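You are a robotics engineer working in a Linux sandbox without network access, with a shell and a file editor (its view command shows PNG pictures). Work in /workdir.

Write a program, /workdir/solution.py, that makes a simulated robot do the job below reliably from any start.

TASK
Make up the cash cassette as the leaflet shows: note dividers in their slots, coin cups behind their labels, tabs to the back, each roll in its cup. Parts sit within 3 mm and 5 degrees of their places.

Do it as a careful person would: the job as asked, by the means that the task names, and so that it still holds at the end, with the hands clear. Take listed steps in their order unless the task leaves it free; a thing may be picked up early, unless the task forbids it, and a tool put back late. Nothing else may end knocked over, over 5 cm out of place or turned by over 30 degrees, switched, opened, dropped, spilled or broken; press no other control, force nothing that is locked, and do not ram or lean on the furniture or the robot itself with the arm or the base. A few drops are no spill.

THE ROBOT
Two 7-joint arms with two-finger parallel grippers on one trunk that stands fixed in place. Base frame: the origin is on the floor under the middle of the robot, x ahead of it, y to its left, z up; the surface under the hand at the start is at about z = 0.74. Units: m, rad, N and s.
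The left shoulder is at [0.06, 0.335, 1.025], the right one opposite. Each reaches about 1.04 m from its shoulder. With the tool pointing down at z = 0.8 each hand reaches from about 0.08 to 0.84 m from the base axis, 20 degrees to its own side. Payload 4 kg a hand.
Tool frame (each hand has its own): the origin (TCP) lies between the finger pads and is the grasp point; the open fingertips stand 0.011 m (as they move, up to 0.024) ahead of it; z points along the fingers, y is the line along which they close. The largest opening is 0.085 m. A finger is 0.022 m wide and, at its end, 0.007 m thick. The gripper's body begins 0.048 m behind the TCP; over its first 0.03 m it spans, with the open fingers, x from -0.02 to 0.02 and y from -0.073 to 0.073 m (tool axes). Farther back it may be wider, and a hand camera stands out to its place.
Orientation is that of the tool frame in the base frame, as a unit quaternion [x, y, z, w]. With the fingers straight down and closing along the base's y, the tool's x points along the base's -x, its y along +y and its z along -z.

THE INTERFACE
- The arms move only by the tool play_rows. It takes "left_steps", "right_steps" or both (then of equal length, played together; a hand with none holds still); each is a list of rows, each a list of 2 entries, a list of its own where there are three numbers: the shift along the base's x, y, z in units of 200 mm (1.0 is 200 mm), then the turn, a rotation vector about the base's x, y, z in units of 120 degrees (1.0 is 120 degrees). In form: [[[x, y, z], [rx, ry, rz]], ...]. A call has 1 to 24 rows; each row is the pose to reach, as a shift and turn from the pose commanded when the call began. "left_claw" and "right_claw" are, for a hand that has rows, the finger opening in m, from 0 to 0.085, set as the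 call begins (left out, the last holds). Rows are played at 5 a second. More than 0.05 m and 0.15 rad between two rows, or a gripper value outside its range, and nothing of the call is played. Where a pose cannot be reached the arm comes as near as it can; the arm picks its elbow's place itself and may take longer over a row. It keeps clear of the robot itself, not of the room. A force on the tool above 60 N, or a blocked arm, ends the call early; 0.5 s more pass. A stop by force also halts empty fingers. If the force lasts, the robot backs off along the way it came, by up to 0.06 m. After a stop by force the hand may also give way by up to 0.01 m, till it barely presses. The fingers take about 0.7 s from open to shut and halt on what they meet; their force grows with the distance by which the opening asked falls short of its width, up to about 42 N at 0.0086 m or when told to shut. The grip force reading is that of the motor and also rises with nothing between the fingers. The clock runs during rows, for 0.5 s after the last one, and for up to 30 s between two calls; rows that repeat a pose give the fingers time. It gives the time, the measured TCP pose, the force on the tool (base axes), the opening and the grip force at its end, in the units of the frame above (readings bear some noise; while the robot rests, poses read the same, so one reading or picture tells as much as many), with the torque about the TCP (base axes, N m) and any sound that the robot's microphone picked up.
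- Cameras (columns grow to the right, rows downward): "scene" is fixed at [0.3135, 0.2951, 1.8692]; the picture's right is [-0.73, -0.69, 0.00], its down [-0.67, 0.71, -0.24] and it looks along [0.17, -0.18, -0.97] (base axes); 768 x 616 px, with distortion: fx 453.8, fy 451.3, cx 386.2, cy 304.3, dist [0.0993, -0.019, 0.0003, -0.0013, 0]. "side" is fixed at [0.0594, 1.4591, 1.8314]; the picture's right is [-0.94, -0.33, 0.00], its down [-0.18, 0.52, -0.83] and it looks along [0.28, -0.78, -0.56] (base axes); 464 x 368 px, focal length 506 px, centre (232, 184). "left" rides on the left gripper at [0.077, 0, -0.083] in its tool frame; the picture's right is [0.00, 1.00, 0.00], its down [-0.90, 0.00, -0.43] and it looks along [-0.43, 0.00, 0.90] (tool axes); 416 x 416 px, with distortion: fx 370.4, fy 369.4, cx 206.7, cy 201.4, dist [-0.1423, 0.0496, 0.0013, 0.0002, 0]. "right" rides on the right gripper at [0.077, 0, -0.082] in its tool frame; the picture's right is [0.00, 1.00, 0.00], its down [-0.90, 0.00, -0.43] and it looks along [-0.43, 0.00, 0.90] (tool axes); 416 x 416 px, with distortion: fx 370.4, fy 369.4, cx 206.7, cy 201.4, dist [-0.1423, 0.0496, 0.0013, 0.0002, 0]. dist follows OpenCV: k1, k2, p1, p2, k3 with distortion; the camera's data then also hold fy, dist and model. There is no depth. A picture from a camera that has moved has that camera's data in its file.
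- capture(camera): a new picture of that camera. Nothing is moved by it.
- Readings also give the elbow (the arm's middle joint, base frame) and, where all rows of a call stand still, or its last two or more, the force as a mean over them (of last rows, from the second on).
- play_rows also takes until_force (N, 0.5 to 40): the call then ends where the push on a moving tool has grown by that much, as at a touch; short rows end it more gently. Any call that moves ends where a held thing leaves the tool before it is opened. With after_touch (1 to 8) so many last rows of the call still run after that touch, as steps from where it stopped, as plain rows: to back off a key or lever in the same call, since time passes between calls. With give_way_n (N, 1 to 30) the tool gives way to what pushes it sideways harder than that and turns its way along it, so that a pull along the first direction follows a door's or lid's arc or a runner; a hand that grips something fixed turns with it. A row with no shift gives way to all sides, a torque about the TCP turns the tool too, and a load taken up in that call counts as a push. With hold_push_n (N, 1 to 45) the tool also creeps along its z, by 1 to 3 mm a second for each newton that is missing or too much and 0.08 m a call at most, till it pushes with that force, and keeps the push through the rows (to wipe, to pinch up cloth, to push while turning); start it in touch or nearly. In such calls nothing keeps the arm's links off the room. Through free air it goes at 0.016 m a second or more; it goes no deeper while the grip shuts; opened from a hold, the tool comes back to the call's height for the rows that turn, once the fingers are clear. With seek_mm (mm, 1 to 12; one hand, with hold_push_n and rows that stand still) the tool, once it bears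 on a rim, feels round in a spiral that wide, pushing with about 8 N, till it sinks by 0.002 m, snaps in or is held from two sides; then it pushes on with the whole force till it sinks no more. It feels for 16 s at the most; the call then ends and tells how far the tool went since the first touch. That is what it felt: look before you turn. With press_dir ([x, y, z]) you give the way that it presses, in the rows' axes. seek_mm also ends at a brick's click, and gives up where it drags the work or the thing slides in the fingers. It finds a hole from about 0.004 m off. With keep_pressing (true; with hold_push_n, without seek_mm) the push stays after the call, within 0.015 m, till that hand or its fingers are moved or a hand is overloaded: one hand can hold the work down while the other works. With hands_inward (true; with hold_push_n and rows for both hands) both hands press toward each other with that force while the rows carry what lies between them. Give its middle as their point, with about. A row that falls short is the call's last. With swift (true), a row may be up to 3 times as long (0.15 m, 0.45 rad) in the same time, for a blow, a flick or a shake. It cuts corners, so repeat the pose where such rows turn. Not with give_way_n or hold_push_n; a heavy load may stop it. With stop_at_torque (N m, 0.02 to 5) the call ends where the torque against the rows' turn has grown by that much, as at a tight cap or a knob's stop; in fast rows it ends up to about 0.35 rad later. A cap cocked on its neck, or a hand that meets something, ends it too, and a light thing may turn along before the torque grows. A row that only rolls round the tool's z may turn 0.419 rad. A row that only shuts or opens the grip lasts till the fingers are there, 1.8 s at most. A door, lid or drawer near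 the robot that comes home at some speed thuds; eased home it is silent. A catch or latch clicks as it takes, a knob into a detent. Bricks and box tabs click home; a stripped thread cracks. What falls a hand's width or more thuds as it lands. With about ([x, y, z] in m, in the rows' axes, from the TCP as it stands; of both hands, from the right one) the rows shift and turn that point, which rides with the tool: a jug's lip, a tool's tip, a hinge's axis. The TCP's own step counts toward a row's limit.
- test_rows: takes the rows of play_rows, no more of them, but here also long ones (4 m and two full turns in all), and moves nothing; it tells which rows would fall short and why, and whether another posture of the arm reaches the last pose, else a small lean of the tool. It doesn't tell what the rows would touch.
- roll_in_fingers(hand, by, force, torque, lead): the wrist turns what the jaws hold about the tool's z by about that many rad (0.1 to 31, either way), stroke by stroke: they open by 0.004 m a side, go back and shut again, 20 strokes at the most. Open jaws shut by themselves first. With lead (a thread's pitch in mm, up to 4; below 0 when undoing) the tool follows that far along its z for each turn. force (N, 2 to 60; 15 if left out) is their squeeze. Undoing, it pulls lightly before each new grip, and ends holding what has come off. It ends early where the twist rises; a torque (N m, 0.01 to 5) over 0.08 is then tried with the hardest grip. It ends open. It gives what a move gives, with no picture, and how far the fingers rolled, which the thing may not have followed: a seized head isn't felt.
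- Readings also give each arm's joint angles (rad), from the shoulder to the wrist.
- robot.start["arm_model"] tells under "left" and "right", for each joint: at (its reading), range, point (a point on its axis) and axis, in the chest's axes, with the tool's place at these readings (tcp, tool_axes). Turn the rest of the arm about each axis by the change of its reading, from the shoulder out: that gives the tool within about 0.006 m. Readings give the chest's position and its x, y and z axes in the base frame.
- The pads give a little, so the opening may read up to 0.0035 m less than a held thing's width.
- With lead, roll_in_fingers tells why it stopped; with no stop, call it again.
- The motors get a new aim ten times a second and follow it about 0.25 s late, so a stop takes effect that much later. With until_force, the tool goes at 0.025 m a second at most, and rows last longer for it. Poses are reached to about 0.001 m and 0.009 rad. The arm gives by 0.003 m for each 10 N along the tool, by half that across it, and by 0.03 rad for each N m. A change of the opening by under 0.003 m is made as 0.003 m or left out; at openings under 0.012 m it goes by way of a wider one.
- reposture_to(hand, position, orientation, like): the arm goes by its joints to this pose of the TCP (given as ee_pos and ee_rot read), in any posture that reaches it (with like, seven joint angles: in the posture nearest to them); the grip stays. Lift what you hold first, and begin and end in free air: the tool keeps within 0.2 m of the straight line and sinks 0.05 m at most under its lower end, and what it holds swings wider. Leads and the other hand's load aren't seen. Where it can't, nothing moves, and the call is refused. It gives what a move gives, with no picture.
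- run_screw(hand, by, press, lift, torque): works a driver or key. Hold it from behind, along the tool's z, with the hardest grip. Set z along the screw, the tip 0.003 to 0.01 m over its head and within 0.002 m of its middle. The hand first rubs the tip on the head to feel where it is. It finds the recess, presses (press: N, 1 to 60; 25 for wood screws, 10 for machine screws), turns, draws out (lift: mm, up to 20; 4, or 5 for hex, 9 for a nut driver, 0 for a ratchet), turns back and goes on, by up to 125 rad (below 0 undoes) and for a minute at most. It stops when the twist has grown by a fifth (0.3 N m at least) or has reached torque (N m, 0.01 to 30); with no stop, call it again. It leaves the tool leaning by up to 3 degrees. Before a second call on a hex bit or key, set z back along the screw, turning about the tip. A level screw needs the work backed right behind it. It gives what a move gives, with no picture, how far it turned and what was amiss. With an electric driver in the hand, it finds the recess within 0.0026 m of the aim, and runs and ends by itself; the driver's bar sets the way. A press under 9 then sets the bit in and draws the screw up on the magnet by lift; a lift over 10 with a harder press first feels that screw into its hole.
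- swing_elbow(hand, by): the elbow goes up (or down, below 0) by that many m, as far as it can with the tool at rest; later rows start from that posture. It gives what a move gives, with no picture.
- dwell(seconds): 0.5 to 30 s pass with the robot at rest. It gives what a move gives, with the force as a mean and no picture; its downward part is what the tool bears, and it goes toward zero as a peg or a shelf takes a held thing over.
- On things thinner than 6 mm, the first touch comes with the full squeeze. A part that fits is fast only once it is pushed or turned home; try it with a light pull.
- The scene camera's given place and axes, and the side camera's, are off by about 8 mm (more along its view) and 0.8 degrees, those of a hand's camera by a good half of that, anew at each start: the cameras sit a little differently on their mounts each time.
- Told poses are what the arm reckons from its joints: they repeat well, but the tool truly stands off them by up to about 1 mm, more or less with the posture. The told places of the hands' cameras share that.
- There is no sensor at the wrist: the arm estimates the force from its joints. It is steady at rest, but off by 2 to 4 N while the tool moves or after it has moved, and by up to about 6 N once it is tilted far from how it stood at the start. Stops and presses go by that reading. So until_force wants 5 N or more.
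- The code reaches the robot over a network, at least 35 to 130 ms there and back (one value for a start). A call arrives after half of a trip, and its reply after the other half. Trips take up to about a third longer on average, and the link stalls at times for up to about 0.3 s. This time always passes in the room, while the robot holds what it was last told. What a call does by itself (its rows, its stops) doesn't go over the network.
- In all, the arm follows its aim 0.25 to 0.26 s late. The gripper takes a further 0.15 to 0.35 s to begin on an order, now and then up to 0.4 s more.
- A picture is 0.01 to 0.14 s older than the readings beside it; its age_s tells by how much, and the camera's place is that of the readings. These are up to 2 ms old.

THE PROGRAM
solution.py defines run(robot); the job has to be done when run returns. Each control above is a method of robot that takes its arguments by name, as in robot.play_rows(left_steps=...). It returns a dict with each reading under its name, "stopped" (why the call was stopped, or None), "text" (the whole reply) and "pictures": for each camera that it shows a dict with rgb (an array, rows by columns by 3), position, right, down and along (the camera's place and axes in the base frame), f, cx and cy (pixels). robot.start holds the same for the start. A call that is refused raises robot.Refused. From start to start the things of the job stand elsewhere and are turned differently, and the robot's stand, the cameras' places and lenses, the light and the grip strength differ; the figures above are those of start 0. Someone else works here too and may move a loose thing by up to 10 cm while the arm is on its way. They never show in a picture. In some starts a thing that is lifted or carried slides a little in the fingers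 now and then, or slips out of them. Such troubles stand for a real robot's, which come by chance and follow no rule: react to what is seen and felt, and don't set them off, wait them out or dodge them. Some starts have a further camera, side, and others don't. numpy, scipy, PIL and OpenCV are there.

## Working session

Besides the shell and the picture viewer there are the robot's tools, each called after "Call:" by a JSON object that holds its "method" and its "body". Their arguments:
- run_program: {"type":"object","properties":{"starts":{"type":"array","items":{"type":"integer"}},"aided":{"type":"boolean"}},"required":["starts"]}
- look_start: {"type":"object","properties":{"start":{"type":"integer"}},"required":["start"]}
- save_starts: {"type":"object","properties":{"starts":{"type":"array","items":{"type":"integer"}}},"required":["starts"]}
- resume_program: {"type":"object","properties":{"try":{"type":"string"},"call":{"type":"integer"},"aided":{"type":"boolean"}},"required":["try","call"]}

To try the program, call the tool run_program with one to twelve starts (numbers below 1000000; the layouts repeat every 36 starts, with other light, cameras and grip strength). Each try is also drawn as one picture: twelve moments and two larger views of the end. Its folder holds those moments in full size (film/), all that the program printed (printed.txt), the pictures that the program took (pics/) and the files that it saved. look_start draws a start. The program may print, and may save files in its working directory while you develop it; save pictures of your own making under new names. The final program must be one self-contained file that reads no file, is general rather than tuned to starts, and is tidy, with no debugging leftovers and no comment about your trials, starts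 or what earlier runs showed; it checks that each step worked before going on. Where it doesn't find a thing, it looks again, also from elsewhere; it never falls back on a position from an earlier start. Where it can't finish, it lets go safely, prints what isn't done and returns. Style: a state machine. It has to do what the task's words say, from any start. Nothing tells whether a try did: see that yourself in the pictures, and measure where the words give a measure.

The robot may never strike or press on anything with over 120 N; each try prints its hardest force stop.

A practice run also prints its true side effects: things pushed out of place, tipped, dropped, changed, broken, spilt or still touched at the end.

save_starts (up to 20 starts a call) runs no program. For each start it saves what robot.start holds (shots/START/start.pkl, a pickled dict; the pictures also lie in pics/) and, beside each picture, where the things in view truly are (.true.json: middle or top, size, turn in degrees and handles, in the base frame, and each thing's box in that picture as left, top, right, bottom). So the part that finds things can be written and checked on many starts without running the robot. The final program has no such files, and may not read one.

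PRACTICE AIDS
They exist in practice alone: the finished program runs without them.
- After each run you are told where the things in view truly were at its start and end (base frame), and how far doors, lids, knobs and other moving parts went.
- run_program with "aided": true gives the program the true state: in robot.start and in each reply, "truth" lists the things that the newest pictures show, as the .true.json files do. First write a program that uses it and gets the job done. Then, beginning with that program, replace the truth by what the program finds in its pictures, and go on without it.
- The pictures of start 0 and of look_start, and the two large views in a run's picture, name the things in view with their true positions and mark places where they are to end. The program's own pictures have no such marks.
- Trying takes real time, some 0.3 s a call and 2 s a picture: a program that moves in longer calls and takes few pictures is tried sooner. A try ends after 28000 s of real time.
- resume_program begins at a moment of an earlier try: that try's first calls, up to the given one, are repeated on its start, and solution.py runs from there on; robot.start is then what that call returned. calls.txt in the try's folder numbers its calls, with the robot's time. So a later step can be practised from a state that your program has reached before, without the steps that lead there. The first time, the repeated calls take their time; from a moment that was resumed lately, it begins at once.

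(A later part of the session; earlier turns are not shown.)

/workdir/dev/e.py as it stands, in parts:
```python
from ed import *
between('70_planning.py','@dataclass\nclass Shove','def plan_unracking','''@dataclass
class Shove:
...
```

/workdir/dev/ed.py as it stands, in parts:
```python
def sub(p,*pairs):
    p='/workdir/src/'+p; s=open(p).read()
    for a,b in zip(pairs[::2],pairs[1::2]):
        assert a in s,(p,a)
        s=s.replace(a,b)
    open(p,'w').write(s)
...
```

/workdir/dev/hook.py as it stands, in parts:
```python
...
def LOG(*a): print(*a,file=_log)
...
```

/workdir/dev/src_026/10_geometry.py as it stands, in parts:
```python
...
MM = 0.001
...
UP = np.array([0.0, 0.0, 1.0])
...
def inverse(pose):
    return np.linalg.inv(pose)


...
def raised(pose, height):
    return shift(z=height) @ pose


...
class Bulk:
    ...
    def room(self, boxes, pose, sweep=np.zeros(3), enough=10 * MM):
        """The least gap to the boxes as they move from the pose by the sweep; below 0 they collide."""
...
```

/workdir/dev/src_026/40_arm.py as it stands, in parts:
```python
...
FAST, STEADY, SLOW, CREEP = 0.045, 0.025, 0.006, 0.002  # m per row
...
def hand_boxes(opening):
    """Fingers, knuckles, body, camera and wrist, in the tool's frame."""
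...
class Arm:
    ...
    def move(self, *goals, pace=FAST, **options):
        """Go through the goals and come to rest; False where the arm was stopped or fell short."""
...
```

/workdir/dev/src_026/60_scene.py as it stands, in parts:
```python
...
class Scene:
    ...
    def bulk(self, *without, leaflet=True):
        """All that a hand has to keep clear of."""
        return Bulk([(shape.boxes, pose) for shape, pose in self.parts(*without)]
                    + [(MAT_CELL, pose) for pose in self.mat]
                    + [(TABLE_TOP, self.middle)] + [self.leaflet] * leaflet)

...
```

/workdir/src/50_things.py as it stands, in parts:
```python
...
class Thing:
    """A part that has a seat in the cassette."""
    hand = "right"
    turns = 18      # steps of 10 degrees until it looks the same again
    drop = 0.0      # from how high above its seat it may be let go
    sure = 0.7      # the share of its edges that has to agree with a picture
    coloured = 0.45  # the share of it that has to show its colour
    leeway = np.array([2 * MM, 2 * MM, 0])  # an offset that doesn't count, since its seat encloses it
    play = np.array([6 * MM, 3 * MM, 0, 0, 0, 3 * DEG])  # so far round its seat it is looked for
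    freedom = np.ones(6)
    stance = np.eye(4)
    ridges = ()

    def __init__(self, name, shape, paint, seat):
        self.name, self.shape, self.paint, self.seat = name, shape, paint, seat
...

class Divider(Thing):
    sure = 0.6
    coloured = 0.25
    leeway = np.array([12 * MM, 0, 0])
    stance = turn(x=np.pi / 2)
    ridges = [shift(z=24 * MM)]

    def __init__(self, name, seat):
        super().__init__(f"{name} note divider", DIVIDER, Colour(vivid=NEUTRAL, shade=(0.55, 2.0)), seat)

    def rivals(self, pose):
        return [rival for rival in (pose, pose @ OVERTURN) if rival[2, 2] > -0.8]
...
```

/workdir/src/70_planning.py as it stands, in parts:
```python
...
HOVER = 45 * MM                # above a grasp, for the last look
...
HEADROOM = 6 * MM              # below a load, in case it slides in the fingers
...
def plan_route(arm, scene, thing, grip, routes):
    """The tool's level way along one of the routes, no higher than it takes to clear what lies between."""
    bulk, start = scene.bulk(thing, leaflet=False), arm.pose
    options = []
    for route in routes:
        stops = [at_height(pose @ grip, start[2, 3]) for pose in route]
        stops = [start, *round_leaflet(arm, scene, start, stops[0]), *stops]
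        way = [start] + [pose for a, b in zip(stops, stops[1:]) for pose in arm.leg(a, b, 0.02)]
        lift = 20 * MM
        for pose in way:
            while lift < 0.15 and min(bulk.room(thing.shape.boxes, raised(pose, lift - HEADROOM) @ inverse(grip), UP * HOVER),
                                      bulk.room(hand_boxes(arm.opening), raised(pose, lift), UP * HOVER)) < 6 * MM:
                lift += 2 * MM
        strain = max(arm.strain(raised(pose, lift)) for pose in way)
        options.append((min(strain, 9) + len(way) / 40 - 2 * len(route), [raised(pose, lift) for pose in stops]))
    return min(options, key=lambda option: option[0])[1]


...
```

```bash
cd /workdir/dev && python3 - <<'E'
from ed import *
sub('70_planning.py','''        strain = max(arm.strain(raised(pose, lift)) for pose in way)
        options.append((min(strain, 9) + len(way) / 40 - 2 * len(route), [raised(pose, lift) for pose in stops]))
''','''        for sag in (0, thing.sag):
            strain = max(arm.strain(raised(pose, lift + sag)) for pose in way)
            options.append((min(strain, 9) + len(way) / 40 - 2 * len(route) - sag / 0.01,
                            [raised(pose, lift + sag) for pose in stops]))
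''','''            while lift < 0.15 and min(bulk.room(thing.shape.boxes, raised(pose, lift - HEADROOM) @ inverse(grip), UP * HOVER),
                                      bulk.room(hand_boxes(arm.opening), raised(pose, lift), UP * HOVER)) < 6 * MM:
''','''            while lift < 0.15 and min(
                    bulk.room(thing.shape.boxes, raised(pose, lift - HEADROOM) @ inverse(grip), UP * HOVER),
                    bulk.room(hand_boxes(arm.opening), raised(pose, lift), UP * HOVER)) < 6 * MM:
''')
sub('50_things.py','''    drop = 0.0      # from how high above its seat it may be let go
''','''    drop = 0.0      # from how high above its seat it may be let go
    sag = 0.0       # more headroom for it, since it can slide far in the fingers and still be held
''','''class Divider(Thing):
    sure = 0.6
''','''class Divider(Thing):
    sag = 14 * MM
    sure = 0.6
''')
E
cat > shallow.py <<'E'
_rng=None
_SAG={Divider:(12,25),Cup:(8,14),Roll:(2,7)}
_set0=Arm.set_fingers
def _set(arm,opening):
    global _rng
    J=_N['job']; _N['sag']=0
    if _N['state']=='grasp' and opening==0 and not J.thing.stray and J.thing.tries<3:
        if _rng is None: _rng=np.random.default_rng(int(np.asarray(J.robot.start['pictures']['left']['rgb']).sum()))
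        d=_rng.uniform(*_SAG[type(J.thing)])*MM; LOG('   SAG %.0f'%(d/MM))
        arm.move(raised(arm.pose,d),pace=SLOW); J.thing.pose=raised(J.thing.pose,d)
    _set0(arm,opening)
Arm.set_fingers=_set
E
./build.sh /workdir/dev/shallow.py
```

```text
2414 solution.py
```

Call:
{"method": "run_program", "body": {"starts": [324,329,334,341,347,358], "aided": true}}

```text
start 324: the program ran to its end; ended at 1351 s after 611 calls; force stops 0; side effects: none; picture: runs/028_start324/film.png
truly, at the start (base frame, m): note divider middle [0.723, -0.311, 0.769], turned -127.0 degrees; note divider middle [0.748, -0.33, 0.769], turned -127.0 degrees; note divider middle [0.774, -0.349, 0.769], turned -127.0 degrees; one cent cup middle [0.645, 0.301, 0.767], turned -88.0 degrees; two cent cup middle [0.465, 0.457, 0.767], turned -68.0 degrees; five cent cup middle [0.499, 0.364, 0.767], turned -90.0 degrees; ten cent cup middle [0.461, 0.239, 0.767], turned -95.0 degrees; twenty cent cup middle [0.721, 0.374, 0.767], turned -87.0 degrees; fifty cent cup middle [0.634, 0.485, 0.767], turned -95.0 degrees; one euro cup middle [0.485, 0.302, 0.767], turned -89.0 degrees; two euro cup middle [0.65, 0.23, 0.767], turned -97.0 degrees; one cent roll middle [0.461, -0.36, 0.758], turned -97.0 degrees; two cent roll middle [0.566, -0.422, 0.76], turned -97.0 degrees; five cent roll middle [0.584, -0.274, 0.761], turned -97.0 degrees; ten cent roll middle [0.467, -0.309, 0.76], turned -97.0 degrees; twenty cent roll middle [0.572, -0.373, 0.761], turned -97.0 degrees
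truly, at the end (base frame, m): note divider middle [0.626, 0.029, 0.771], turned 170.0 degrees; note divider middle [0.642, 0.115, 0.771], turned 170.0 degrees; note divider middle [0.658, 0.202, 0.771], turned 170.0 degrees; one cent cup middle [0.534, 0.292, 0.774], turned -100.0 degrees; two cent cup middle [0.526, 0.249, 0.774], turned -100.0 degrees; five cent cup middle [0.519, 0.206, 0.774], turned -100.0 degrees; ten cent cup middle [0.511, 0.162, 0.774], turned -100.0 degrees; twenty cent cup middle [0.502, 0.119, 0.774], turned -100.0 degrees; fifty cent cup middle [0.495, 0.076, 0.774], turned -101.0 degrees; one euro cup middle [0.487, 0.032, 0.774], turned -100.0 degrees; two euro cup middle [0.479, -0.011, 0.774], turned -100.0 degrees; one cent roll middle [0.534, 0.292, 0.759], turned 80.0 degrees; two cent roll middle [0.525, 0.25, 0.761], turned -101.0 degrees; five cent roll middle [0.517, 0.204, 0.762], turned -100.0 degrees; ten cent roll middle [0.51, 0.164, 0.761], turned -100.0 degrees; twenty cent roll middle [0.502, 0.118, 0.762], turned -102.0 degrees
The cassette is made up.
t1351 1ctroll:SdN; 2ctroll:N; 5ctroll:N; 10ctroll:Nc.

start 329: the program ran to its end; ended at 1047 s after 521 calls; force stops 0; side effects: none; picture: runs/028_start329/film.png
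truly, at the start (base frame, m): note divider middle [0.665, -0.324, 0.769], turned -77.0 degrees; note divider middle [0.696, -0.316, 0.769], turned -77.0 degrees; note divider middle [0.727, -0.309, 0.769], turned -77.0 degrees; one cent cup middle [0.619, 0.308, 0.767], turned -90.0 degrees; two cent cup middle [0.411, 0.488, 0.767], turned -54.0 degrees; five cent cup middle [0.425, 0.379, 0.767], turned -91.0 degrees; ten cent cup middle [0.43, 0.233, 0.767], turned -99.0 degrees; twenty cent cup middle [0.589, 0.374, 0.767], turned -92.0 degrees; fifty cent cup middle [0.687, 0.444, 0.767], turned -89.0 degrees; one euro cup middle [0.431, 0.315, 0.767], turned -87.0 degrees; two euro cup middle [0.638, 0.224, 0.767], turned -88.0 degrees; one cent roll middle [0.419, -0.354, 0.758], turned -85.0 degrees; two cent roll middle [0.535, -0.393, 0.76], turned -85.0 degrees; five cent roll middle [0.522, -0.244, 0.761], turned -85.0 degrees; ten cent roll middle [0.415, -0.303, 0.76], turned -85.0 degrees; twenty cent roll middle [0.531, -0.344, 0.761], turned -85.0 degrees
truly, at the end (base frame, m): note divider middle [0.597, -0.087, 0.771], turned -180.0 degrees; note divider middle [0.596, 0.0, 0.771], turned -180.0 degrees; note divider middle [0.596, 0.089, 0.771], turned -180.0 degrees; one cent cup middle [0.458, 0.154, 0.774], turned -90.0 degrees; two cent cup middle [0.458, 0.11, 0.774], turned -90.0 degrees; five cent cup middle [0.458, 0.066, 0.774], turned -90.0 degrees; ten cent cup middle [0.458, 0.022, 0.774], turned -90.0 degrees; twenty cent cup middle [0.457, -0.021, 0.774], turned -90.0 degrees; fifty cent cup middle [0.458, -0.066, 0.774], turned -90.0 degrees; one euro cup middle [0.458, -0.11, 0.774], turned -90.0 degrees; two euro cup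 middle [0.458, -0.153, 0.774], turned -90.0 degrees; one cent roll middle [0.459, 0.154, 0.759], turned -90.0 degrees; two cent roll middle [0.458, 0.11, 0.761], turned -90.0 degrees; five cent roll middle [0.458, 0.067, 0.762], turned -90.0 degrees; ten cent roll middle [0.458, 0.023, 0.761], turned -90.0 degrees; twenty cent roll middle [0.458, -0.022, 0.762], turned -90.0 degrees
The cassette is made up.
t1047

start 334: the program ran to its end; ended at 1269 s after 595 calls; force stops 0; side effects: none; picture: runs/028_start334/film.png
truly, at the start (base frame, m): note divider middle [0.71, -0.271, 0.769], turned -97.0 degrees; note divider middle [0.742, -0.274, 0.769], turned -97.0 degrees; note divider middle [0.774, -0.278, 0.769], turned -97.0 degrees; one cent cup middle [0.631, 0.349, 0.767], turned -96.0 degrees; two cent cup middle [0.463, 0.537, 0.767], turned -74.0 degrees; five cent cup middle [0.501, 0.453, 0.767], turned -98.0 degrees; ten cent cup middle [0.488, 0.28, 0.767], turned -99.0 degrees; twenty cent cup middle [0.681, 0.428, 0.767], turned 90.0 degrees; fifty cent cup middle [0.659, 0.509, 0.767], turned -99.0 degrees; one euro cup middle [0.48, 0.382, 0.767], turned -96.0 degrees; two euro cup middle [0.682, 0.28, 0.767], turned -86.0 degrees; one cent roll middle [0.48, -0.294, 0.758], turned -91.0 degrees; two cent roll middle [0.591, -0.343, 0.76], turned -91.0 degrees; five cent roll middle [0.593, -0.194, 0.761], turned -91.0 degrees; ten cent roll middle [0.481, -0.242, 0.76], turned -91.0 degrees; twenty cent roll middle [0.592, -0.294, 0.761], turned -91.0 degrees
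truly, at the end (base frame, m): note divider middle [0.646, -0.038, 0.771], turned -180.0 degrees; note divider middle [0.646, 0.05, 0.771], turned 180.0 degrees; note divider middle [0.646, 0.139, 0.771], turned -180.0 degrees; one cent cup middle [0.507, 0.204, 0.774], turned -90.0 degrees; two cent cup middle [0.508, 0.16, 0.774], turned -90.0 degrees; five cent cup middle [0.507, 0.116, 0.774], turned -90.0 degrees; ten cent cup middle [0.507, 0.072, 0.774], turned -90.0 degrees; twenty cent cup middle [0.508, 0.028, 0.774], turned -90.0 degrees; fifty cent cup middle [0.508, -0.016, 0.774], turned -90.0 degrees; one euro cup middle [0.509, -0.059, 0.774], turned -90.0 degrees; two euro cup middle [0.508, -0.103, 0.774], turned -90.0 degrees; one cent roll middle [0.507, 0.205, 0.759], turned -90.0 degrees; two cent roll middle [0.508, 0.158, 0.761], turned -89.0 degrees; five cent roll middle [0.507, 0.117, 0.762], turned -88.0 degrees; ten cent roll middle [0.508, 0.072, 0.761], turned -90.0 degrees; twenty cent roll middle [0.508, 0.028, 0.762], turned -88.0 degrees
The cassette is made up.
t1269 leftD:bbb; 2ctcup:gd; 1euroroll:c.m

start 341: the program ran to its end; ended at 1092 s after 534 calls; force stops 0; side effects: none; picture: runs/028_start341/film.png
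truly, at the start (base frame, m): note divider middle [0.81, -0.293, 0.769], turned -115.0 degrees; note divider middle [0.839, -0.306, 0.769], turned -115.0 degrees; note divider middle [0.868, -0.32, 0.769], turned -115.0 degrees; one cent cup middle [0.718, 0.293, 0.767], turned -91.0 degrees; two cent cup middle [0.559, 0.463, 0.767], turned -106.0 degrees; five cent cup middle [0.589, 0.386, 0.767], turned -88.0 degrees; ten cent cup middle [0.56, 0.233, 0.767], turned -98.0 degrees; twenty cent cup middle [0.802, 0.358, 0.767], turned -90.0 degrees; fifty cent cup middle [0.708, 0.487, 0.767], turned -66.0 degrees; one euro cup middle [0.579, 0.306, 0.767], turned -89.0 degrees; two euro cup middle [0.744, 0.231, 0.767], turned -89.0 degrees; one cent roll middle [0.563, -0.375, 0.758], turned -85.0 degrees; two cent roll middle [0.678, -0.413, 0.76], turned -85.0 degrees; five cent roll middle [0.665, -0.265, 0.761], turned -85.0 degrees; ten cent roll middle [0.558, -0.324, 0.76], turned -85.0 degrees; twenty cent roll middle [0.674, -0.364, 0.761], turned -85.0 degrees
truly, at the end (base frame, m): note divider middle [0.747, -0.088, 0.771], turned -180.0 degrees; note divider middle [0.746, 0.0, 0.771], turned -180.0 degrees; note divider middle [0.746, 0.088, 0.771], turned 180.0 degrees; one cent cup middle [0.608, 0.154, 0.774], turned -90.0 degrees; two cent cup middle [0.609, 0.11, 0.774], turned -90.0 degrees; five cent cup middle [0.608, 0.066, 0.774], turned -90.0 degrees; ten cent cup middle [0.608, 0.022, 0.774], turned -90.0 degrees; twenty cent cup middle [0.607, -0.022, 0.774], turned -90.0 degrees; fifty cent cup middle [0.608, -0.066, 0.774], turned -90.0 degrees; one euro cup middle [0.607, -0.11, 0.774], turned -90.0 degrees; two euro cup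 middle [0.608, -0.154, 0.774], turned -90.0 degrees; one cent roll middle [0.608, 0.153, 0.759], turned -89.0 degrees; two cent roll middle [0.608, 0.109, 0.76], turned -91.0 degrees; five cent roll middle [0.606, 0.067, 0.762], turned -90.0 degrees; ten cent roll middle [0.607, 0.022, 0.761], turned -90.0 degrees; twenty cent roll middle [0.608, -0.022, 0.762], turned -89.0 degrees
The cassette is made up.
t1092 2ctroll:m

start 347: the program ran to its end; ended at 1268 s after 593 calls; force stops 0; side effects: none; picture: runs/028_start347/film.png
truly, at the start (base frame, m): note divider middle [0.821, -0.348, 0.769], turned -79.0 degrees; note divider middle [0.852, -0.341, 0.769], turned -79.0 degrees; note divider middle [0.883, -0.335, 0.769], turned -79.0 degrees; one cent cup middle [0.728, 0.298, 0.767], turned -86.0 degrees; two cent cup middle [0.585, 0.474, 0.767], turned 62.0 degrees; five cent cup middle [0.596, 0.364, 0.767], turned -88.0 degrees; ten cent cup middle [0.593, 0.24, 0.767], turned -87.0 degrees; twenty cent cup middle [0.836, 0.373, 0.767], turned -91.0 degrees; fifty cent cup middle [0.729, 0.46, 0.767], turned -78.0 degrees; one euro cup middle [0.585, 0.302, 0.767], turned -89.0 degrees; two euro cup middle [0.73, 0.232, 0.767], turned -93.0 degrees; one cent roll middle [0.563, -0.372, 0.758], turned -88.0 degrees; two cent roll middle [0.677, -0.417, 0.76], turned -88.0 degrees; five cent roll middle [0.671, -0.267, 0.761], turned -88.0 degrees; ten cent roll middle [0.561, -0.321, 0.76], turned -88.0 degrees; twenty cent roll middle [0.675, -0.367, 0.761], turned -88.0 degrees
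truly, at the end (base frame, m): note divider middle [0.747, -0.088, 0.771], turned 0.0 degrees; note divider middle [0.746, 0.0, 0.771], turned 0.0 degrees; note divider middle [0.746, 0.088, 0.771], turned 180.0 degrees; one cent cup middle [0.608, 0.154, 0.774], turned -90.0 degrees; two cent cup middle [0.608, 0.11, 0.774], turned -90.0 degrees; five cent cup middle [0.607, 0.066, 0.774], turned -90.0 degrees; ten cent cup middle [0.609, 0.022, 0.774], turned -90.0 degrees; twenty cent cup middle [0.608, -0.022, 0.774], turned -90.0 degrees; fifty cent cup middle [0.608, -0.066, 0.774], turned -90.0 degrees; one euro cup middle [0.608, -0.11, 0.774], turned -90.0 degrees; two euro cup middle [0.608, -0.153, 0.774], turned -90.0 degrees; one cent roll middle [0.607, 0.154, 0.759], turned -90.0 degrees; two cent roll middle [0.607, 0.111, 0.761], turned -90.0 degrees; five cent roll middle [0.607, 0.068, 0.762], turned -90.0 degrees; ten cent roll middle [0.608, 0.023, 0.761], turned -90.0 degrees; twenty cent roll middle [0.608, -0.022, 0.762], turned -90.0 degrees
The cassette is made up.
t1268 rightD:p; leftD:cH; 2euroroll:c.

start 358: the program ran to its end; ended at 2869 s after 832 calls; force stops 0; side effects: none; picture: runs/028_start358/film.png
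truly, at the start (base frame, m): note divider middle [0.758, -0.284, 0.769], turned -108.0 degrees; note divider middle [0.789, -0.294, 0.769], turned -108.0 degrees; note divider middle [0.819, -0.304, 0.769], turned -108.0 degrees; one cent cup middle [0.726, 0.355, 0.767], turned -93.0 degrees; two cent cup middle [0.549, 0.495, 0.767], turned 99.0 degrees; five cent cup middle [0.545, 0.424, 0.767], turned -87.0 degrees; ten cent cup middle [0.544, 0.276, 0.767], turned -97.0 degrees; twenty cent cup middle [0.713, 0.428, 0.767], turned -85.0 degrees; fifty cent cup middle [0.692, 0.518, 0.767], turned -106.0 degrees; one euro cup middle [0.534, 0.351, 0.767], turned -75.0 degrees; two euro cup middle [0.707, 0.279, 0.767], turned -95.0 degrees; one cent roll middle [0.524, -0.323, 0.758], turned -90.0 degrees; two cent roll middle [0.636, -0.37, 0.76], turned -90.0 degrees; five cent roll middle [0.635, -0.221, 0.761], turned -90.0 degrees; ten cent roll middle [0.523, -0.271, 0.76], turned -90.0 degrees; twenty cent roll middle [0.636, -0.321, 0.761], turned -90.0 degrees
truly, at the end (base frame, m): note divider middle [0.676, 0.07, 0.771], turned 170.0 degrees; note divider middle [0.691, 0.157, 0.771], turned 170.0 degrees; note divider middle [0.707, 0.244, 0.771], turned 170.0 degrees; one cent cup middle [0.578, 0.327, 0.784], turned -89.0 degrees; two cent cup middle [0.576, 0.294, 0.777], turned -100.0 degrees; five cent cup middle [0.567, 0.25, 0.777], turned -100.0 degrees; ten cent cup middle [0.569, 0.2, 0.793], turned -90.0 degrees; twenty cent cup middle [0.55, 0.158, 0.775], turned -100.0 degrees; fifty cent cup middle [0.544, 0.116, 0.774], turned -100.0 degrees; one euro cup middle [0.536, 0.073, 0.774], turned -100.0 degrees; two euro cup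 middle [0.528, 0.029, 0.774], turned -100.0 degrees; one cent roll middle [0.528, 0.193, 0.783], turned 86.0 degrees; two cent roll middle [0.636, -0.37, 0.76], turned -90.0 degrees; five cent roll middle [0.635, -0.221, 0.761], turned -90.0 degrees; ten cent roll middle [0.523, -0.271, 0.76], turned -90.0 degrees; twenty cent roll middle [0.636, -0.321, 0.761], turned -90.0 degrees
Not done: 1 ct cup, 2 ct cup, 5 ct cup, 10 ct cup, 1 ct roll, 2 ct roll, 5 ct roll, 10 ct roll, 20 ct roll, 50 ct roll, 1 euro roll, 2 euro roll
t2869 rightD:d; leftD:S; 1ctcup:NNNNNNN; 2ctcup:dNNNNNNN; 5ctcup:.NNNNNN; 10ctcup:NNNNNN; 1eurocup:.; 2eurocup:c; 1ctroll:dg
```

```bash
cd /workdir/dev && X='zzz' W=135 ./lg 028_start324 '^2 EURO CUP' '^2 CT ROLL' | head -40; echo ======; X='zzz' W=135 ./lg 028_start358 '^RIGHT NOTE' '^1 CT CUP' | head -70
```

```text
2 EURO CUP try 1 #269 t568
 fit v100 q1.00 s0.93 tint0.98 d [0.2 0.4 0. 0. 0. -0.] err[0.5 -0.5 0.] yaw0 tilt0
 plan>GRASP #272 l w2 tip[54 0 31] z[0. -0.1 -1.] cost1.3
 SAG 13
 fingers 0: w 2.9 f 28 F [3.6 0.2 0.1]
 carry>ALIGN #280 F[2.3 0.5 0.9] w2.9
 anchor v102 q0.75 [0.5 -0.1 0.1 -0.1 -0.1 0.3]
 anchor v103 q0.73 [0.2 0.7 -0.1 0. -0. 0.1]
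 fit v103 q0.46 s0.82 tint0.32 d [1.7 11.4 -6. 3.7 -0.8 -0.7] err[1.2 -16.8 -1.6] yaw-1 tilt64
 fit v103 q0.44 s0.82 tint0.32 d [1.5 11.2 -6.8 4. -0.9 -0.8] err[1.2 -16.8 -1.6] yaw-1 tilt64
 fit v103 q0.54 s0.90 tint0.03 d [1.7 -4. -10.2 -0.2 -1. -0.8] err[1.3 -30. -17.] yaw-1 tilt64
 fit v103 q0.56 s0.90 tint0.00 d [1.4 -7.6 -1. -8.1 -0.6 -0.1] err[1.2 -29.9 -20.] yaw-0 tilt64
 fit v103 q0.71 s0.79 tint0.77 d [0.3 24.1 4. 23.3 0.6 0.4] err[0.5 -13.1 6.2] yaw0 tilt64
 #284 STOP  14 (left hand): force
 feel stop: off [-0.3 -3.4 22.3] F [2.8 -0.8 0.8] w 2.9
 anchor v104 q0.80 [0.5 -0.1 -0. -0.1 -0.2 0.3]
 anchor v105 q0.92 [0.3 0.9 0. 0. 0. 0.]
 fit v105 q0.71 s0.76 tint0.99 d [1.5 13.3 4.4 5.6 -0.2 -0.1] err[2. 1.2 15.4] yaw-0 tilt41
 anchor v106 q0.61 [1.3 -0. -0.7 -0.1 -0.1 0.2]
 anchor v107 q0.77 [0.6 1.4 -0. 0. -0. 0.1]
 fit v107 q0.60 s0.78 tint0.97 d [-1.2 2. 3.2 -0.5 -0.7 -0.4] err[0.6 4.7 17.3] yaw-0 tilt35
 fit v107 q0.46 s0.96 tint0.20 d [-2.7 -8.8 -7. 7.6 -0.6 -1.3] err[-2.7 -34.8 16.] yaw-1 tilt35
 fit v107 q0.69 s0.88 tint0.27 d [-0.1 12.8 -10.3 -1.7 0.2 -0.2] err[0.4 -13.7 -11.3] yaw-0 tilt35
 fit v107 q0.69 s0.88 tint0.28 d [0. 7. 0.1 -1.7 0. -0.7] err[0.4 -13.6 -11.4] yaw-1 tilt35
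 fit v107 q0.84 s0.87 tint0.99 d [-1.8 13.2 -9.5 34.6 -0.7 -0.2] err[0. 0.2 -0.2] yaw-0 tilt35
 anchor v108 q0.68 [1.5 0.2 -0.8 -0.1 -0.1 0.2]
 anchor v109 q1.00 [0.9 2.1 0. -0. -0. 0.4]
 fit v109 q0.96 s0.90 tint0.99 d [1.1 -0. -0.1 1. -0.4 0.1] err[1.1 0.4 0.1] yaw0 tilt1
 lower>CHECK #297 F[-1.8 -2.4 -0.3] w12.8 TWISTED [-0.3 1.8 -1.6 1.5 0.9 0.4 0.9]
 anchor v110 q0.73 [0.7 0.7 -0.1 -0.1 -0.2 0.2]
 anchor v111 q1.00 [-0.1 2. -0.2 0. -0. 0.2]
 fit v111 q0.98 s0.81 tint0.50 d [-0. 0.1 0.2 -0.2 0.2 0.1] err[-0. 0.4 -0.2] yaw0 tilt0
 check>CHOOSE #300 off 0.2 mm 0.3 deg
1 CT ROLL try 1 #300 t632
 fit v112 q0.88 s1.00 tint0.81 d [0.3 0.1 0. 0. 0. 0.] err[0.1 -2.4 0.1] yaw0 tilt90
 plan>GRASP #303 r w17 tip[0 0 -4] z[0. 0. -1.] cost7.8
 SAG 5
 fingers 0: w 16.0 f 33 F [0.1 1.9 1.6]
 carry>ALIGN #312 F[-1.3 -1.4 -0.3] w15.7
 WEAK CASSETTE v114 q0.25 [-1.3 3.6 -0.4 -0.1 0.1 0.6]
======
RIGHT NOTE DIVIDER try 1 #43 t124
 rack v22 [False] [789.1 -294.3 -107.7] ['err[0.6 -0.6 -0.] yaw0 tilt0']
 plan>GRASP #45 r w3 tip[0 0 -2] z[0.1 0. -1.] cost0.5
 SAG 19
 fingers 0: w 2.9 f 31 F [2. 0.2 0.3]
 #51 STOP  6 (right hand): LEFT THE TOOL
 feel stop: off [-0.1 -0.1 -0.5] F [1.9 0.2 0.9] w 0.0
 carry>SET_DOWN #51 F[1.9 0.2 0.9] w0.0
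 set_down>CHOOSE #53 
RIGHT NOTE DIVIDER try 2 #53 t146
 anchor v24 q0.92 [0.1 0.8 -0.4 0.1 0. 0.1]
 survey v24 right note divider stray [130. -334. 28.] up[0. 0. 1.] q0.94 err[-0. -0.7 -0.9]
 hunt>PLAN #59 cpu24.1 
 plan>GRASP #59 r w3 tip[0 0 -1] z[0.3 0. -1.] cost0.5
 fingers 0: w 2.9 f 30 F [2.3 0.4 -0.4]
 carry>ALIGN #66 F[3.2 0.5 0.] w2.9
 anchor v28 q0.75 [0.2 0.6 -0.1 0.1 -0.2 0.]
 anchor v29 q0.96 [-0. -0.1 0.1 -0. -0. 0.1]
 fit v29 q0.91 s0.74 tint0.60 d [-0. -0.5 0.9 -0.6 0.2 0.2] err[0.3 -0.5 -0.5] yaw-0 tilt1
 anchor v30 q0.85 [0.1 0.2 0.1 0.1 -0.1 0.1]
 anchor v31 q1.00 [0.2 0.1 0.1 -0. -0. 0.1]
 fit v31 q0.83 s0.74 tint0.63 d [0.4 0.9 -3.1 2. 0.4 -0.] err[-0.7 -0. 0.3] yaw0 tilt4
 anchor v32 q0.89 [-0.1 -0.3 -0.1 0.1 -0.2 -0.]
 anchor v33 q0.98 [0.4 -0.2 -0.1 0.1 -0. 0.1]
 fit v33 q0.86 s0.77 tint0.64 d [0.3 -0. -0. 0.3 -0.4 -0.] err[0.2 0.3 0.3] yaw-0 tilt4
 lower>CHECK #82 F[0.9 0.5 -0.6] w16.0
 anchor v34 q0.87 [0.2 -0. 0.3 0. -0.2 0.]
 anchor v35 q0.93 [0.2 -0.1 0.3 -0. -0. 0.1]
 fit v35 q0.99 s0.62 tint0.63 d [0.1 -0.5 -0. -0.2 0.2 0.] err[-0.5 -0.5 0.3] yaw0 tilt0
 check>CHOOSE #85 off 0.5 mm 0.3 deg
MIDDLE NOTE DIVIDER try 1 #85 t228
 rack v36 [False] [787.8 -294.1 -107.7] ['err[-0.2 -0.1 -0.] yaw0 tilt0']
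 plan>GRASP #88 r w3 tip[0 0 -1] z[0.3 0. -1.] cost1.3
 SAG 19
 fingers 0: w 2.9 f 31 F [1.7 0.3 1.]
 carry>ALIGN #96 F[1.1 -0.2 -0.4] w2.9
 anchor v38 q0.81 [0. 0. -0.2 0. -0.2 0.]
 anchor v39 q0.97 [0.3 -0.1 0.4 -0. -0. 0.2]
 fit v39 q0.57 s0.76 tint0.57 d [1.2 0.2 -14. 1.7 9.7 0.4] err[1.7 -0.4 10.2] yaw0 tilt1
 fit v39 q0.46 s0.76 tint0.63 d [0. -0.4 -2.7 1.6 0.9 0.1] err[0.6 -0.9 20.6] yaw-0 tilt1
 fit v39 q0.82 s0.89 tint0.68 d [-0.1 0.6 -10.9 1.3 0.6 -0.1] err[0.5 0.2 0.5] yaw-0 tilt1
 fit v39 q0.83 s0.89 tint0.68 d [-0.2 0.6 1. 1.4 0.6 -0.] err[0.4 0.1 0.4] yaw-0 tilt1
 fit v39 q0.83 s0.89 tint0.68 d [-0.1 0.5 -23.9 1.6 0.6 0.3] err[0.4 -0. 0.4] yaw-0 tilt1
 anchor v40 q0.89 [-0.1 0.2 0.1 0.1 -0.2 0.]
 anchor v41 q1.00 [0.2 -0.1 0.3 0. -0.1 0.1]
 fit v41 q0.89 s0.88 tint0.65 d [-0.3 0. -0. 0.2 -0.2 0.1] err[-0.5 0.6 0.6] yaw0 tilt4
 lower>CHECK #108 F[2.4 1.6 -0.7] w18.1
 anchor v42 q0.91 [-0.1 0.2 0.1 0. -0.2 0.]
 anchor v43 q0.92 [0.3 0.1 0.3 -0. -0. 0.1]
 fit v43 q0.98 s0.64 tint0.64 d [0.2 -0.3 -0. -0.2 0. -0.1] err[0.7 -0.2 0.3] yaw-0 tilt0
 check>CHOOSE #110 off 0.3 mm 0.2 deg
LEFT NOTE DIVIDER try 1 #110 t283
 rack v44 [False] [787.9 -294.2 -107.7] ['err[0.4 -0.9 -0.] yaw0 tilt0']
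 plan>GRASP #113 r w3 tip[0 0 2] z[0.5 0. -0.8] cost1.8
 SAG 21
 fingers 0: w 3.2 f 31 F [1.9 -0.4 0.9]
 carry>ALIGN #121 F[1.3 -1.1 -1.1] w3.2
 anchor v46 q0.83 [0.2 -0.2 0.2 -0. -0.2 0.]
 anchor v47 q0.96 [0.2 -0. 0. -0. 0. 0.2]
 fit v47 q0.66 s0.71 tint0.73 d [0.5 0.7 -17.5 1.4 3.2 0.4] err[1.1 0. 3.8] yaw-0 tilt1
 fit v47 q0.49 s0.68 tint0.73 d [-0.6 0.3 -9.2 1.5 -0.2 0.7] err[0.5 -0.4 13.1] yaw-0 tilt1
 fit v47 q0.90 s0.81 tint0.74 d [-0.6 0.6 -10.1 1.3 -0.2 0.7] err[0.5 -0.1 0.2] yaw-0 tilt1
 fit v47 q0.90 s0.82 tint0.74 d [-0.6 0.6 1.9 1.3 -0.2 0.7] err[0.5 -0.1 0.2] yaw-0 tilt1
 fit v47 q0.87 s0.81 tint0.75 d [-0.1 0.5 -21.1 1.1 -0.1 0.6] err[0.5 -0.2 0.2] yaw-0 tilt1
 anchor v48 q0.89 [0.4 -0.1 0.2 -0. -0.2 0.1]
 anchor v49 q0.98 [0.1 -0.2 0.3 -0. -0. 0.1]
 fit v49 q0.94 s0.70 tint0.59 d [-0. -0.2 0.8 0.1 0.4 -0.5] err[-0.1 0.2 0.4] yaw-0 tilt4
 lower>CHECK #133 F[2.9 0.3 0.2] w18.1
 anchor v50 q0.91 [0.4 -0.2 0.3 0. -0.2 0.1]
 anchor v51 q0.98 [-0.1 -0.1 0.3 -0. -0. 0.1]
```

```bash
cd /workdir/dev && X='zzz' W=135 ./lg 028_start358 '^LEFT NOTE' '^1 CT CUP' | tail -n +18 | head -24; cd ../runs; python3 -c "
import cv2,numpy as np
im=[cv2.imread('028_start324/v%03d.jpg'%i) for i in (110,111,114)]+[cv2.imread('028_start358/v%03d.jpg'%i) for i in (50,51,52)]
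cv2.imwrite('/workdir/view/a.png',np.vstack([np.hstack(im[:3]),np.hstack(im[3:])]))"; sed -n 297,315p 028_start324/calls.txt | tr '\n' ';'
```

```text
 anchor v50 q0.91 [0.4 -0.2 0.3 0. -0.2 0.1]
 anchor v51 q0.98 [-0.1 -0.1 0.3 -0. -0. 0.1]
 fit v51 q0.98 s0.62 tint0.62 d [-0.4 -0.5 0. -0.2 -0.2 -0.] err[-0.3 -0.6 0.3] yaw-0 tilt0
 check>CHOOSE #135 off 0.5 mm 0.3 deg
297 630.4 s play_rows;298 632.2 s play_rows;299 632.3 s capture;300 632.5 s capture;301 637.9 s play_rows;302 642.0 s play_rows;303 642.1 s capture;304 644.5 s play_rows;305 644.6 s capture;306 648.1 s play_rows;307 649.5 s play_rows;308 651.2 s play_rows;309 653.3 s play_rows;310 657.6 s play_rows;311 661.5 s play_rows;312 665.3 s play_rows;313 669.1 s play_rows;314 669.2 s capture;315 669.3 s capture;
```

View /workdir/view/a.png

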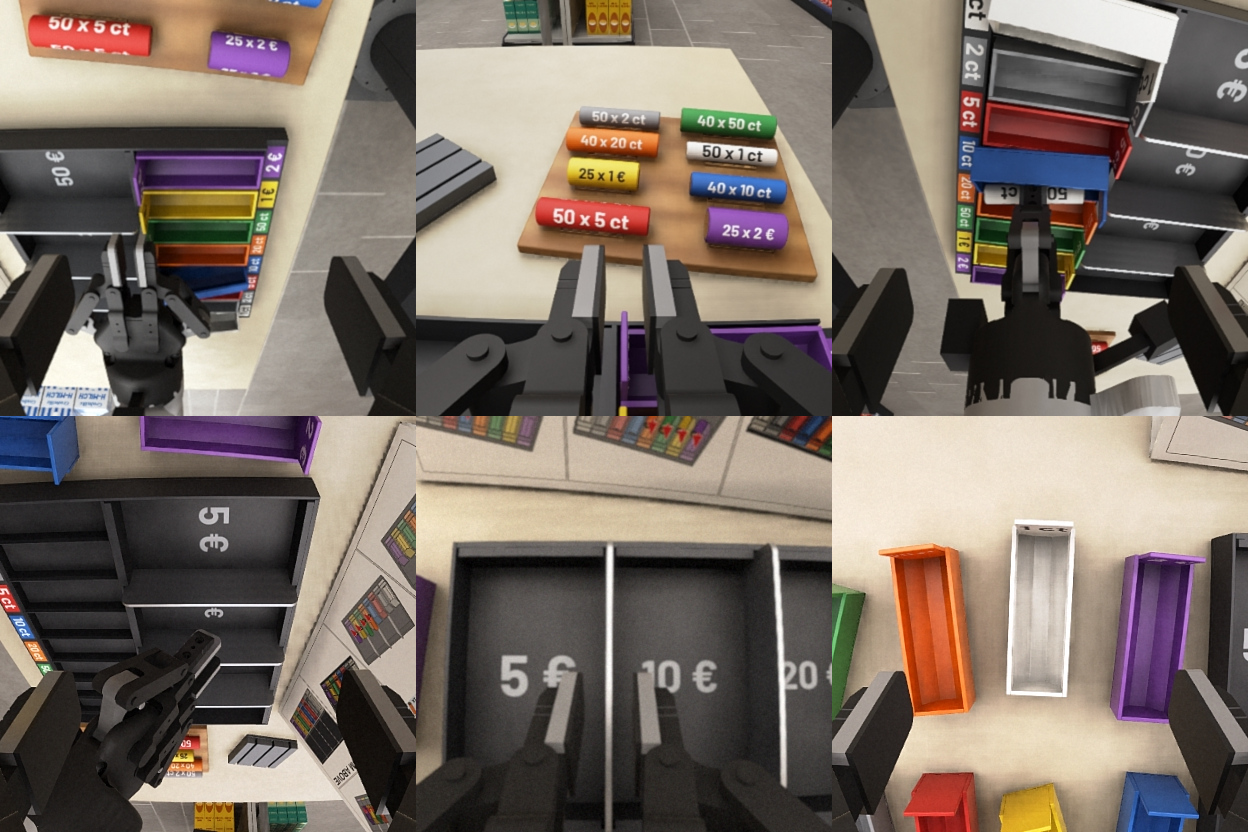

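```bash
cd /workdir/dev && X='anchor|fit v|fingers|carry>ALIGN|lower>CHECK|set_down|hunt>PLAN' W=135 ./lg 028_start358 '^1 CT CUP' 'zzz' | head -90
```

```text
1 CT CUP try 1 #135 t340
 plan>GRASP #138 l w2 tip[0 -19 13] z[0. 0. -1.] cost0.4
 SAG 12
 check>CHOOSE #157 off 0.2 mm 0.2 deg
2 CT CUP try 1 #157 t386
 plan>GRASP #160 l w2 tip[0 -19 13] z[0. 0. -1.] cost1.1
 SAG 11
 #166 STOP  7 (left hand): LEFT THE TOOL
 feel stop: off [-0.3 0.4 -0.2] F [-1.5 0. 1.3] w 0.0
 carry>SET_DOWN #166 F[-1.5 0. 1.3] w0.0
2 CT CUP try 2 #168 t410
 WEAK CASSETTE v62 q0.00 [0.1 0.1 0. 0. 0. 0.]
 survey v62 2 ct cup stray [-85. 457. 28.] up[0. -0. 1.] q0.97 err[0.3 -0. 0.3]
 plan>GRASP #174 l w2 tip[0 -19 13] z[0. 0. -1.] cost1.1
 check>CHOOSE #193 off 0.3 mm 0.4 deg
5 CT CUP try 1 #193 t484
 plan>GRASP #197 l w2 tip[0 -19 13] z[0. 0. -1.] cost0.4
 SAG 12
 check>CHOOSE #216 off 0.2 mm 0.3 deg
10 CT CUP try 1 #216 t532
 plan>GRASP #219 l w2 tip[-20 -19 13] z[0. 0. -1.] cost0.9
 SAG 13
 check>CHOOSE #238 off 0.3 mm 0.4 deg
20 CT CUP try 1 #238 t575
 plan>GRASP #241 l w2 tip[0 -19 13] z[0. 0. -1.] cost0.4
 SAG 12
 check>CHOOSE #261 off 0.2 mm 0.4 deg
50 CT CUP try 1 #261 t621
 plan>GRASP #264 l w2 tip[0 -19 13] z[0. 0. -1.] cost0.4
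 SAG 8
 check>CHOOSE #284 off 0.1 mm 0.3 deg
1 EURO CUP try 1 #284 t669
 plan>GRASP #287 l w2 tip[0 -19 13] z[0. 0. -1.] cost0.4
 SAG 10
 check>CHOOSE #307 off 0.1 mm 0.4 deg
2 EURO CUP try 1 #307 t714
 plan>GRASP #310 l w2 tip[54 0 31] z[0. -0.1 -1.] cost2.3
 SAG 13
 check>HUNT #338 off 0.6 mm 0.1 deg
 survey v124 2 euro cup stray [-71. -160. 40.] up[-0. 0.6 0.8] q0.82 err[-0.2 0.1 0.5]
 plan>GRASP #345 r w2 tip[54 6 33] z[0. 0. -1.] cost1.1
 check>CHOOSE #363 off 0.1 mm 0.4 deg
1 CT ROLL try 1 #363 t865
 plan>GRASP #366 r w17 tip[0 0 -1] z[0.3 0. -1.] cost8.6
 SAG 4
 #375 STOP  12 (right hand): LEFT THE TOOL
 carry>SET_DOWN #375 F[0.5 -3. 2.8] w0.0
1 CT ROLL try 2 #377 t900
 WEAK CASSETTE v136 q0.24 [-2. -1.4 -0.1 0. -0. 0.8]
 survey v136 1 ct roll stray [-100. 143. 44.] up[-0.2 0. 1.] q0.93 err[0.2 -0.5 -0.3]
 survey v136 1 ct cup stray [-51. 278. 43.] up[0.1 0.9 0.5] q0.94 err[0.3 -0.3 0.1]
 survey v136 2 ct cup stray [-53. 244. 38.] up[-0. -0.2 1.] q0.83 err[0. -0.5 -0.2]
 survey v136 5 ct cup MISSING
 plan>GRASP #384 cpu4.3 l w17 tip[0 0 -6] z[0. 0. -1.] cost4.6
 #387 STOP  13 (left hand): force
 feel stop: off [0.1 0.7 5.8] F [-1.1 1. 2.2] w 26.0
 grasp>CHOOSE #389 
1 CT CUP try 2 #389 t953
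 WEAK CASSETTE v140 q0.21 [1.7 0.2 -0.2 -0. 0. -0.4]
 survey v140 1 ct cup stray [-51. 277. 44.] up[0.1 0.9 0.5] q0.86 err[0.2 -0.5 0.9]
 plan>CHOOSE #395 
2 CT CUP try 3 #395 t960
 WEAK CASSETTE v143 q0.21 [0.7 0.5 -0.3 0. -0.1 -0.4]
 survey v143 2 ct cup stray [-54. 244. 38.] up[-0. -0.2 1.] q0.90 err[-0.1 -0.6 -0.1]
 plan>CHOOSE #401 
5 CT CUP try 2 #401 t997
 WEAK CASSETTE v146 q0.22 [-5.4 0.1 0.3 0. 0.1 1.1]
 survey v146 5 ct cup stray [-61. 204. 46.] up[0. -0.1 1.] q0.85 err[1.2 1.7 7.7]
 survey v146 10 ct cup stray [-59. 151. 53.] up[0.3 0.3 0.9] q0.95 err[0.1 -0.5 -0.2]
 survey v146 20 ct cup stray [-76. 119. 37.] up[0. -0.8 -0.6] q0.55 err[2.2 11.6 1.8]
 WEAK CASSETTE v149 q0.22 [1.6 1.4 -0.1 -0. 0. 0.1]
 survey v149 5 ct cup MISSING
 WEAK CASSETTE v152 q0.22 [-6.1 1. 0.5 -0.1 0.1 1.]
 survey v152 5 ct cup stray [-62. 203. 52.] up[0. -0.4 0.9] q0.81 err[0.4 1.3 13.8]
 survey v152 50 ct cup MISSING
 WEAK CASSETTE v155 q0.23 [1.4 -3.8 -0.2 0. -0.1 -0.]
 survey v155 5 ct cup MISSING
 WEAK CASSETTE v158 q0.16 [-6.1 1.4 0.2 -0. 0.1 0.7]
 survey v158 5 ct cup MISSING
 survey v158 50 ct cup stray [-82. 78. 37.] up[0. -0.7 -0.7] q0.39 err[2.9 12. 3.]
 WEAK CASSETTE v161 q0.19 [-2.1 -2.6 -1.1 -0.1 -0.1 -0.8]
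 survey v161 5 ct cup stray [-59. 217. 44.] up[-0. -0.8 -0.6] q0.72 err[3.6 15.5 5.9]
 survey v161 50 ct cup MISSING
 WEAK CASSETTE v164 q0.23 [1.2 1.2 -0.2 0. -0.1 0.1]
 survey v164 5 ct cup MISSING
 WEAK CASSETTE v167 q0.16 [-4.8 -1.9 1.1 0.1 0. -0.4]
 survey v167 5 ct cup MISSING
 WEAK CASSETTE v170 q0.21 [-3. -2.6 0.2 0. -0. 1.5]
 survey v170 5 ct cup MISSING
 survey v170 left note divider stray [78. 193. 31.] up[0. -0. 1.] q0.82 err[1.9 -0.8 -0.3]
```

```bash
cd /workdir/dev && X='anchor|fingers|carry>ALIGN|set_down|hunt>PLAN' W=125 ./lg 028_start334 '^LEFT NOTE' '^1 CT CUP' | head -40; X='anchor|fingers|carry>ALIGN|set_down|hunt>PLAN' W=125 ./lg 028_start347 '^LEFT NOTE' '^1 CT CUP' | head -22
```

```text
LEFT NOTE DIVIDER try 1 #85 t213
 rack v35 [False] [741.1 -274.9 -96.2] ['err[-0.1 -0.4 -0.] yaw-0 tilt0']
 plan>GRASP #88 r w3 tip[0 0 -1] z[0.3 0. -1.] cost1.4
 SAG 16
 fit v38 q0.91 s0.88 tint0.61 d [-0.3 -0.1 -14.9 0.1 0.1 -0.] err[-0.6 -1.2 1.] yaw-1 tilt0
 fit v40 q0.88 s0.81 tint0.63 d [-0.1 -0.3 -0.8 -2.3 0. 0.1] err[-1. -1.8 0.3] yaw0 tilt4
 fit v42 q0.88 s0.88 tint0.68 d [1.1 -0.6 -0.4 -0.3 0.2 0.] err[-0.1 -2. -0.3] yaw0 tilt4
 #110 STOP  5 (right hand): force
 feel stop: off [1. 0.4 25.1] F [-1. 0.5 1.7] w 2.9
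 lower>ALIGN #111 F[-0.1 0.5 -0.5] w2.9
 fit v44 q0.79 s0.83 tint0.67 d [-1.4 0. 1.8 -0. -0.1 0.1] err[-0.8 -1.4 0.1] yaw0 tilt2
 fit v46 q0.84 s0.83 tint0.64 d [-0. -0.1 -0.6 -0.1 0.1 -0.1] err[-1.1 -1.4 -0.7] yaw0 tilt5
 #121 STOP  5 (right hand): force
 feel stop: off [-0.2 0.7 25.1] F [-0.8 1.1 1.7] w 2.9
 lower>ALIGN #122 F[-0.3 0.9 -1.1] w2.9
 fit v48 q0.86 s0.81 tint0.68 d [-0.4 -0.2 1.4 0.1 -0. -0.1] err[-1. -1.4 0.5] yaw0 tilt2
 fit v50 q0.78 s0.80 tint0.63 d [-0.1 0.6 0.3 -0.1 0.2 0.1] err[-0.7 -1.2 -0.2] yaw0 tilt5
 #131 STOP  5 (right hand): force
 feel stop: off [-1. 0.9 24.2] F [-0.4 -0.2 -0.1] w 2.9
 lower>ALIGN #132 F[-0.9 0.7 -0.5] w2.9
 fit v52 q0.82 s0.80 tint0.68 d [-0.6 -0.7 2.3 0.1 -0.2 0.] err[-0.3 -2. 0.5] yaw0 tilt3
 fit v54 q0.80 s0.79 tint0.62 d [-0.2 0.1 0.1 -0.1 -0. 0.] err[-1. -2.4 -0.5] yaw0 tilt5
 lower>CHECK #143 F[0.5 1.2 -1.] w18.0
 fit v56 q0.97 s0.96 tint0.67 d [-0.6 0.2 0.1 -0.2 0.2 -0.] err[-0.9 -0.9 0.6] yaw0 tilt0
 check>CHOOSE #145 off 0.3 mm 0.3 deg
LEFT NOTE DIVIDER try 1 #97 t244
 rack v38 [False] [833.8 -346. -63.2] ['err[0.4 0.4 0.] yaw-0 tilt0']
 plan>GRASP #100 r w3 tip[-15 0 2] z[0.5 0. -0.8] cost2.8
 SAG 25
 fit v41 q0.42 s0.72 tint0.75 d [-0.9 -0. 13. -0.1 -0.6 0.6] err[-1.6 1.2 37.8] yaw0 tilt3
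 fit v41 q0.40 s0.73 tint0.40 d [1.4 -2.1 11.2 0.3 1.2 -0.3] err[0.5 -0.6 35.6] yaw-1 tilt3
 fit v41 q0.78 s0.85 tint0.71 d [0.2 1.1 -8.2 1.1 0.5 0.1] err[-0.6 2.6 4.2] yaw-0 tilt3
 fit v41 q0.77 s0.89 tint0.72 d [0.3 1. -0.7 0.7 0.4 0.1] err[-0.6 2.5 -0.3] yaw-0 tilt3
 fit v41 q0.73 s0.58 tint0.48 d [-31.9 0.1 25.1 0.2 0.4 -0.1] err[-32.6 1.4 49.8] yaw-0 tilt3
 fit v43 q0.72 s0.79 tint0.67 d [0.4 -0. -4.3 -0.9 0.1 -0.1] err[0.2 2.2 -0.1] yaw0 tilt5
 fit v45 q0.68 s0.85 tint0.66 d [-0.4 -0.9 1.2 -0.1 -0.1 0.1] err[-0.6 2. 1.] yaw0 tilt5
 fit v45 q0.48 s0.79 tint0.72 d [-5.1 -0.1 -1.2 0. -4.4 0.1] err[-4.3 1.6 23.3] yaw0 tilt5
 fit v45 q0.70 s0.85 tint0.66 d [-0.6 0.3 -11.2 -0.1 0.5 0.] err[-0.6 2. 1.] yaw0 tilt5
 fit v45 q0.70 s0.85 tint0.66 d [-1.5 0.3 0.7 -0.1 0.5 0.] err[-0.6 2. 1.] yaw0 tilt5
 fit v45 q0.66 s0.85 tint0.66 d [-0.4 -0.9 1.1 -0.1 0.1 0.1] err[-0.6 2. 0.9] yaw0 tilt5
 #122 STOP  8 (right hand): force
 feel stop: off [0.1 0.2 10.1] F [1.3 0.8 2.] w 3.3
 lower>CHECK #124 F[1.2 1.9 1.8] w18.2
 fit v47 q0.22 s0.77 tint0.75 d [-0.3 -4.8 0.7 -0. -0.2 2.5] err[-6.1 -22. 9.] yaw-0 tilt91
 check>HUNT #127 off 0.2 mm 0.0 deg
 survey v48 left note divider stray [73. 105. 23.] up[0.2 -1. -0.] q0.99 err[-0.1 0.1 0.3]
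 plan>GRASP #134 cpu4.5 r w48 tip[40 4 0] z[-0.2 -1. 0.] => l w3 tip[-30 0 -2] z[0.1 0. -1.] cost6.6
```

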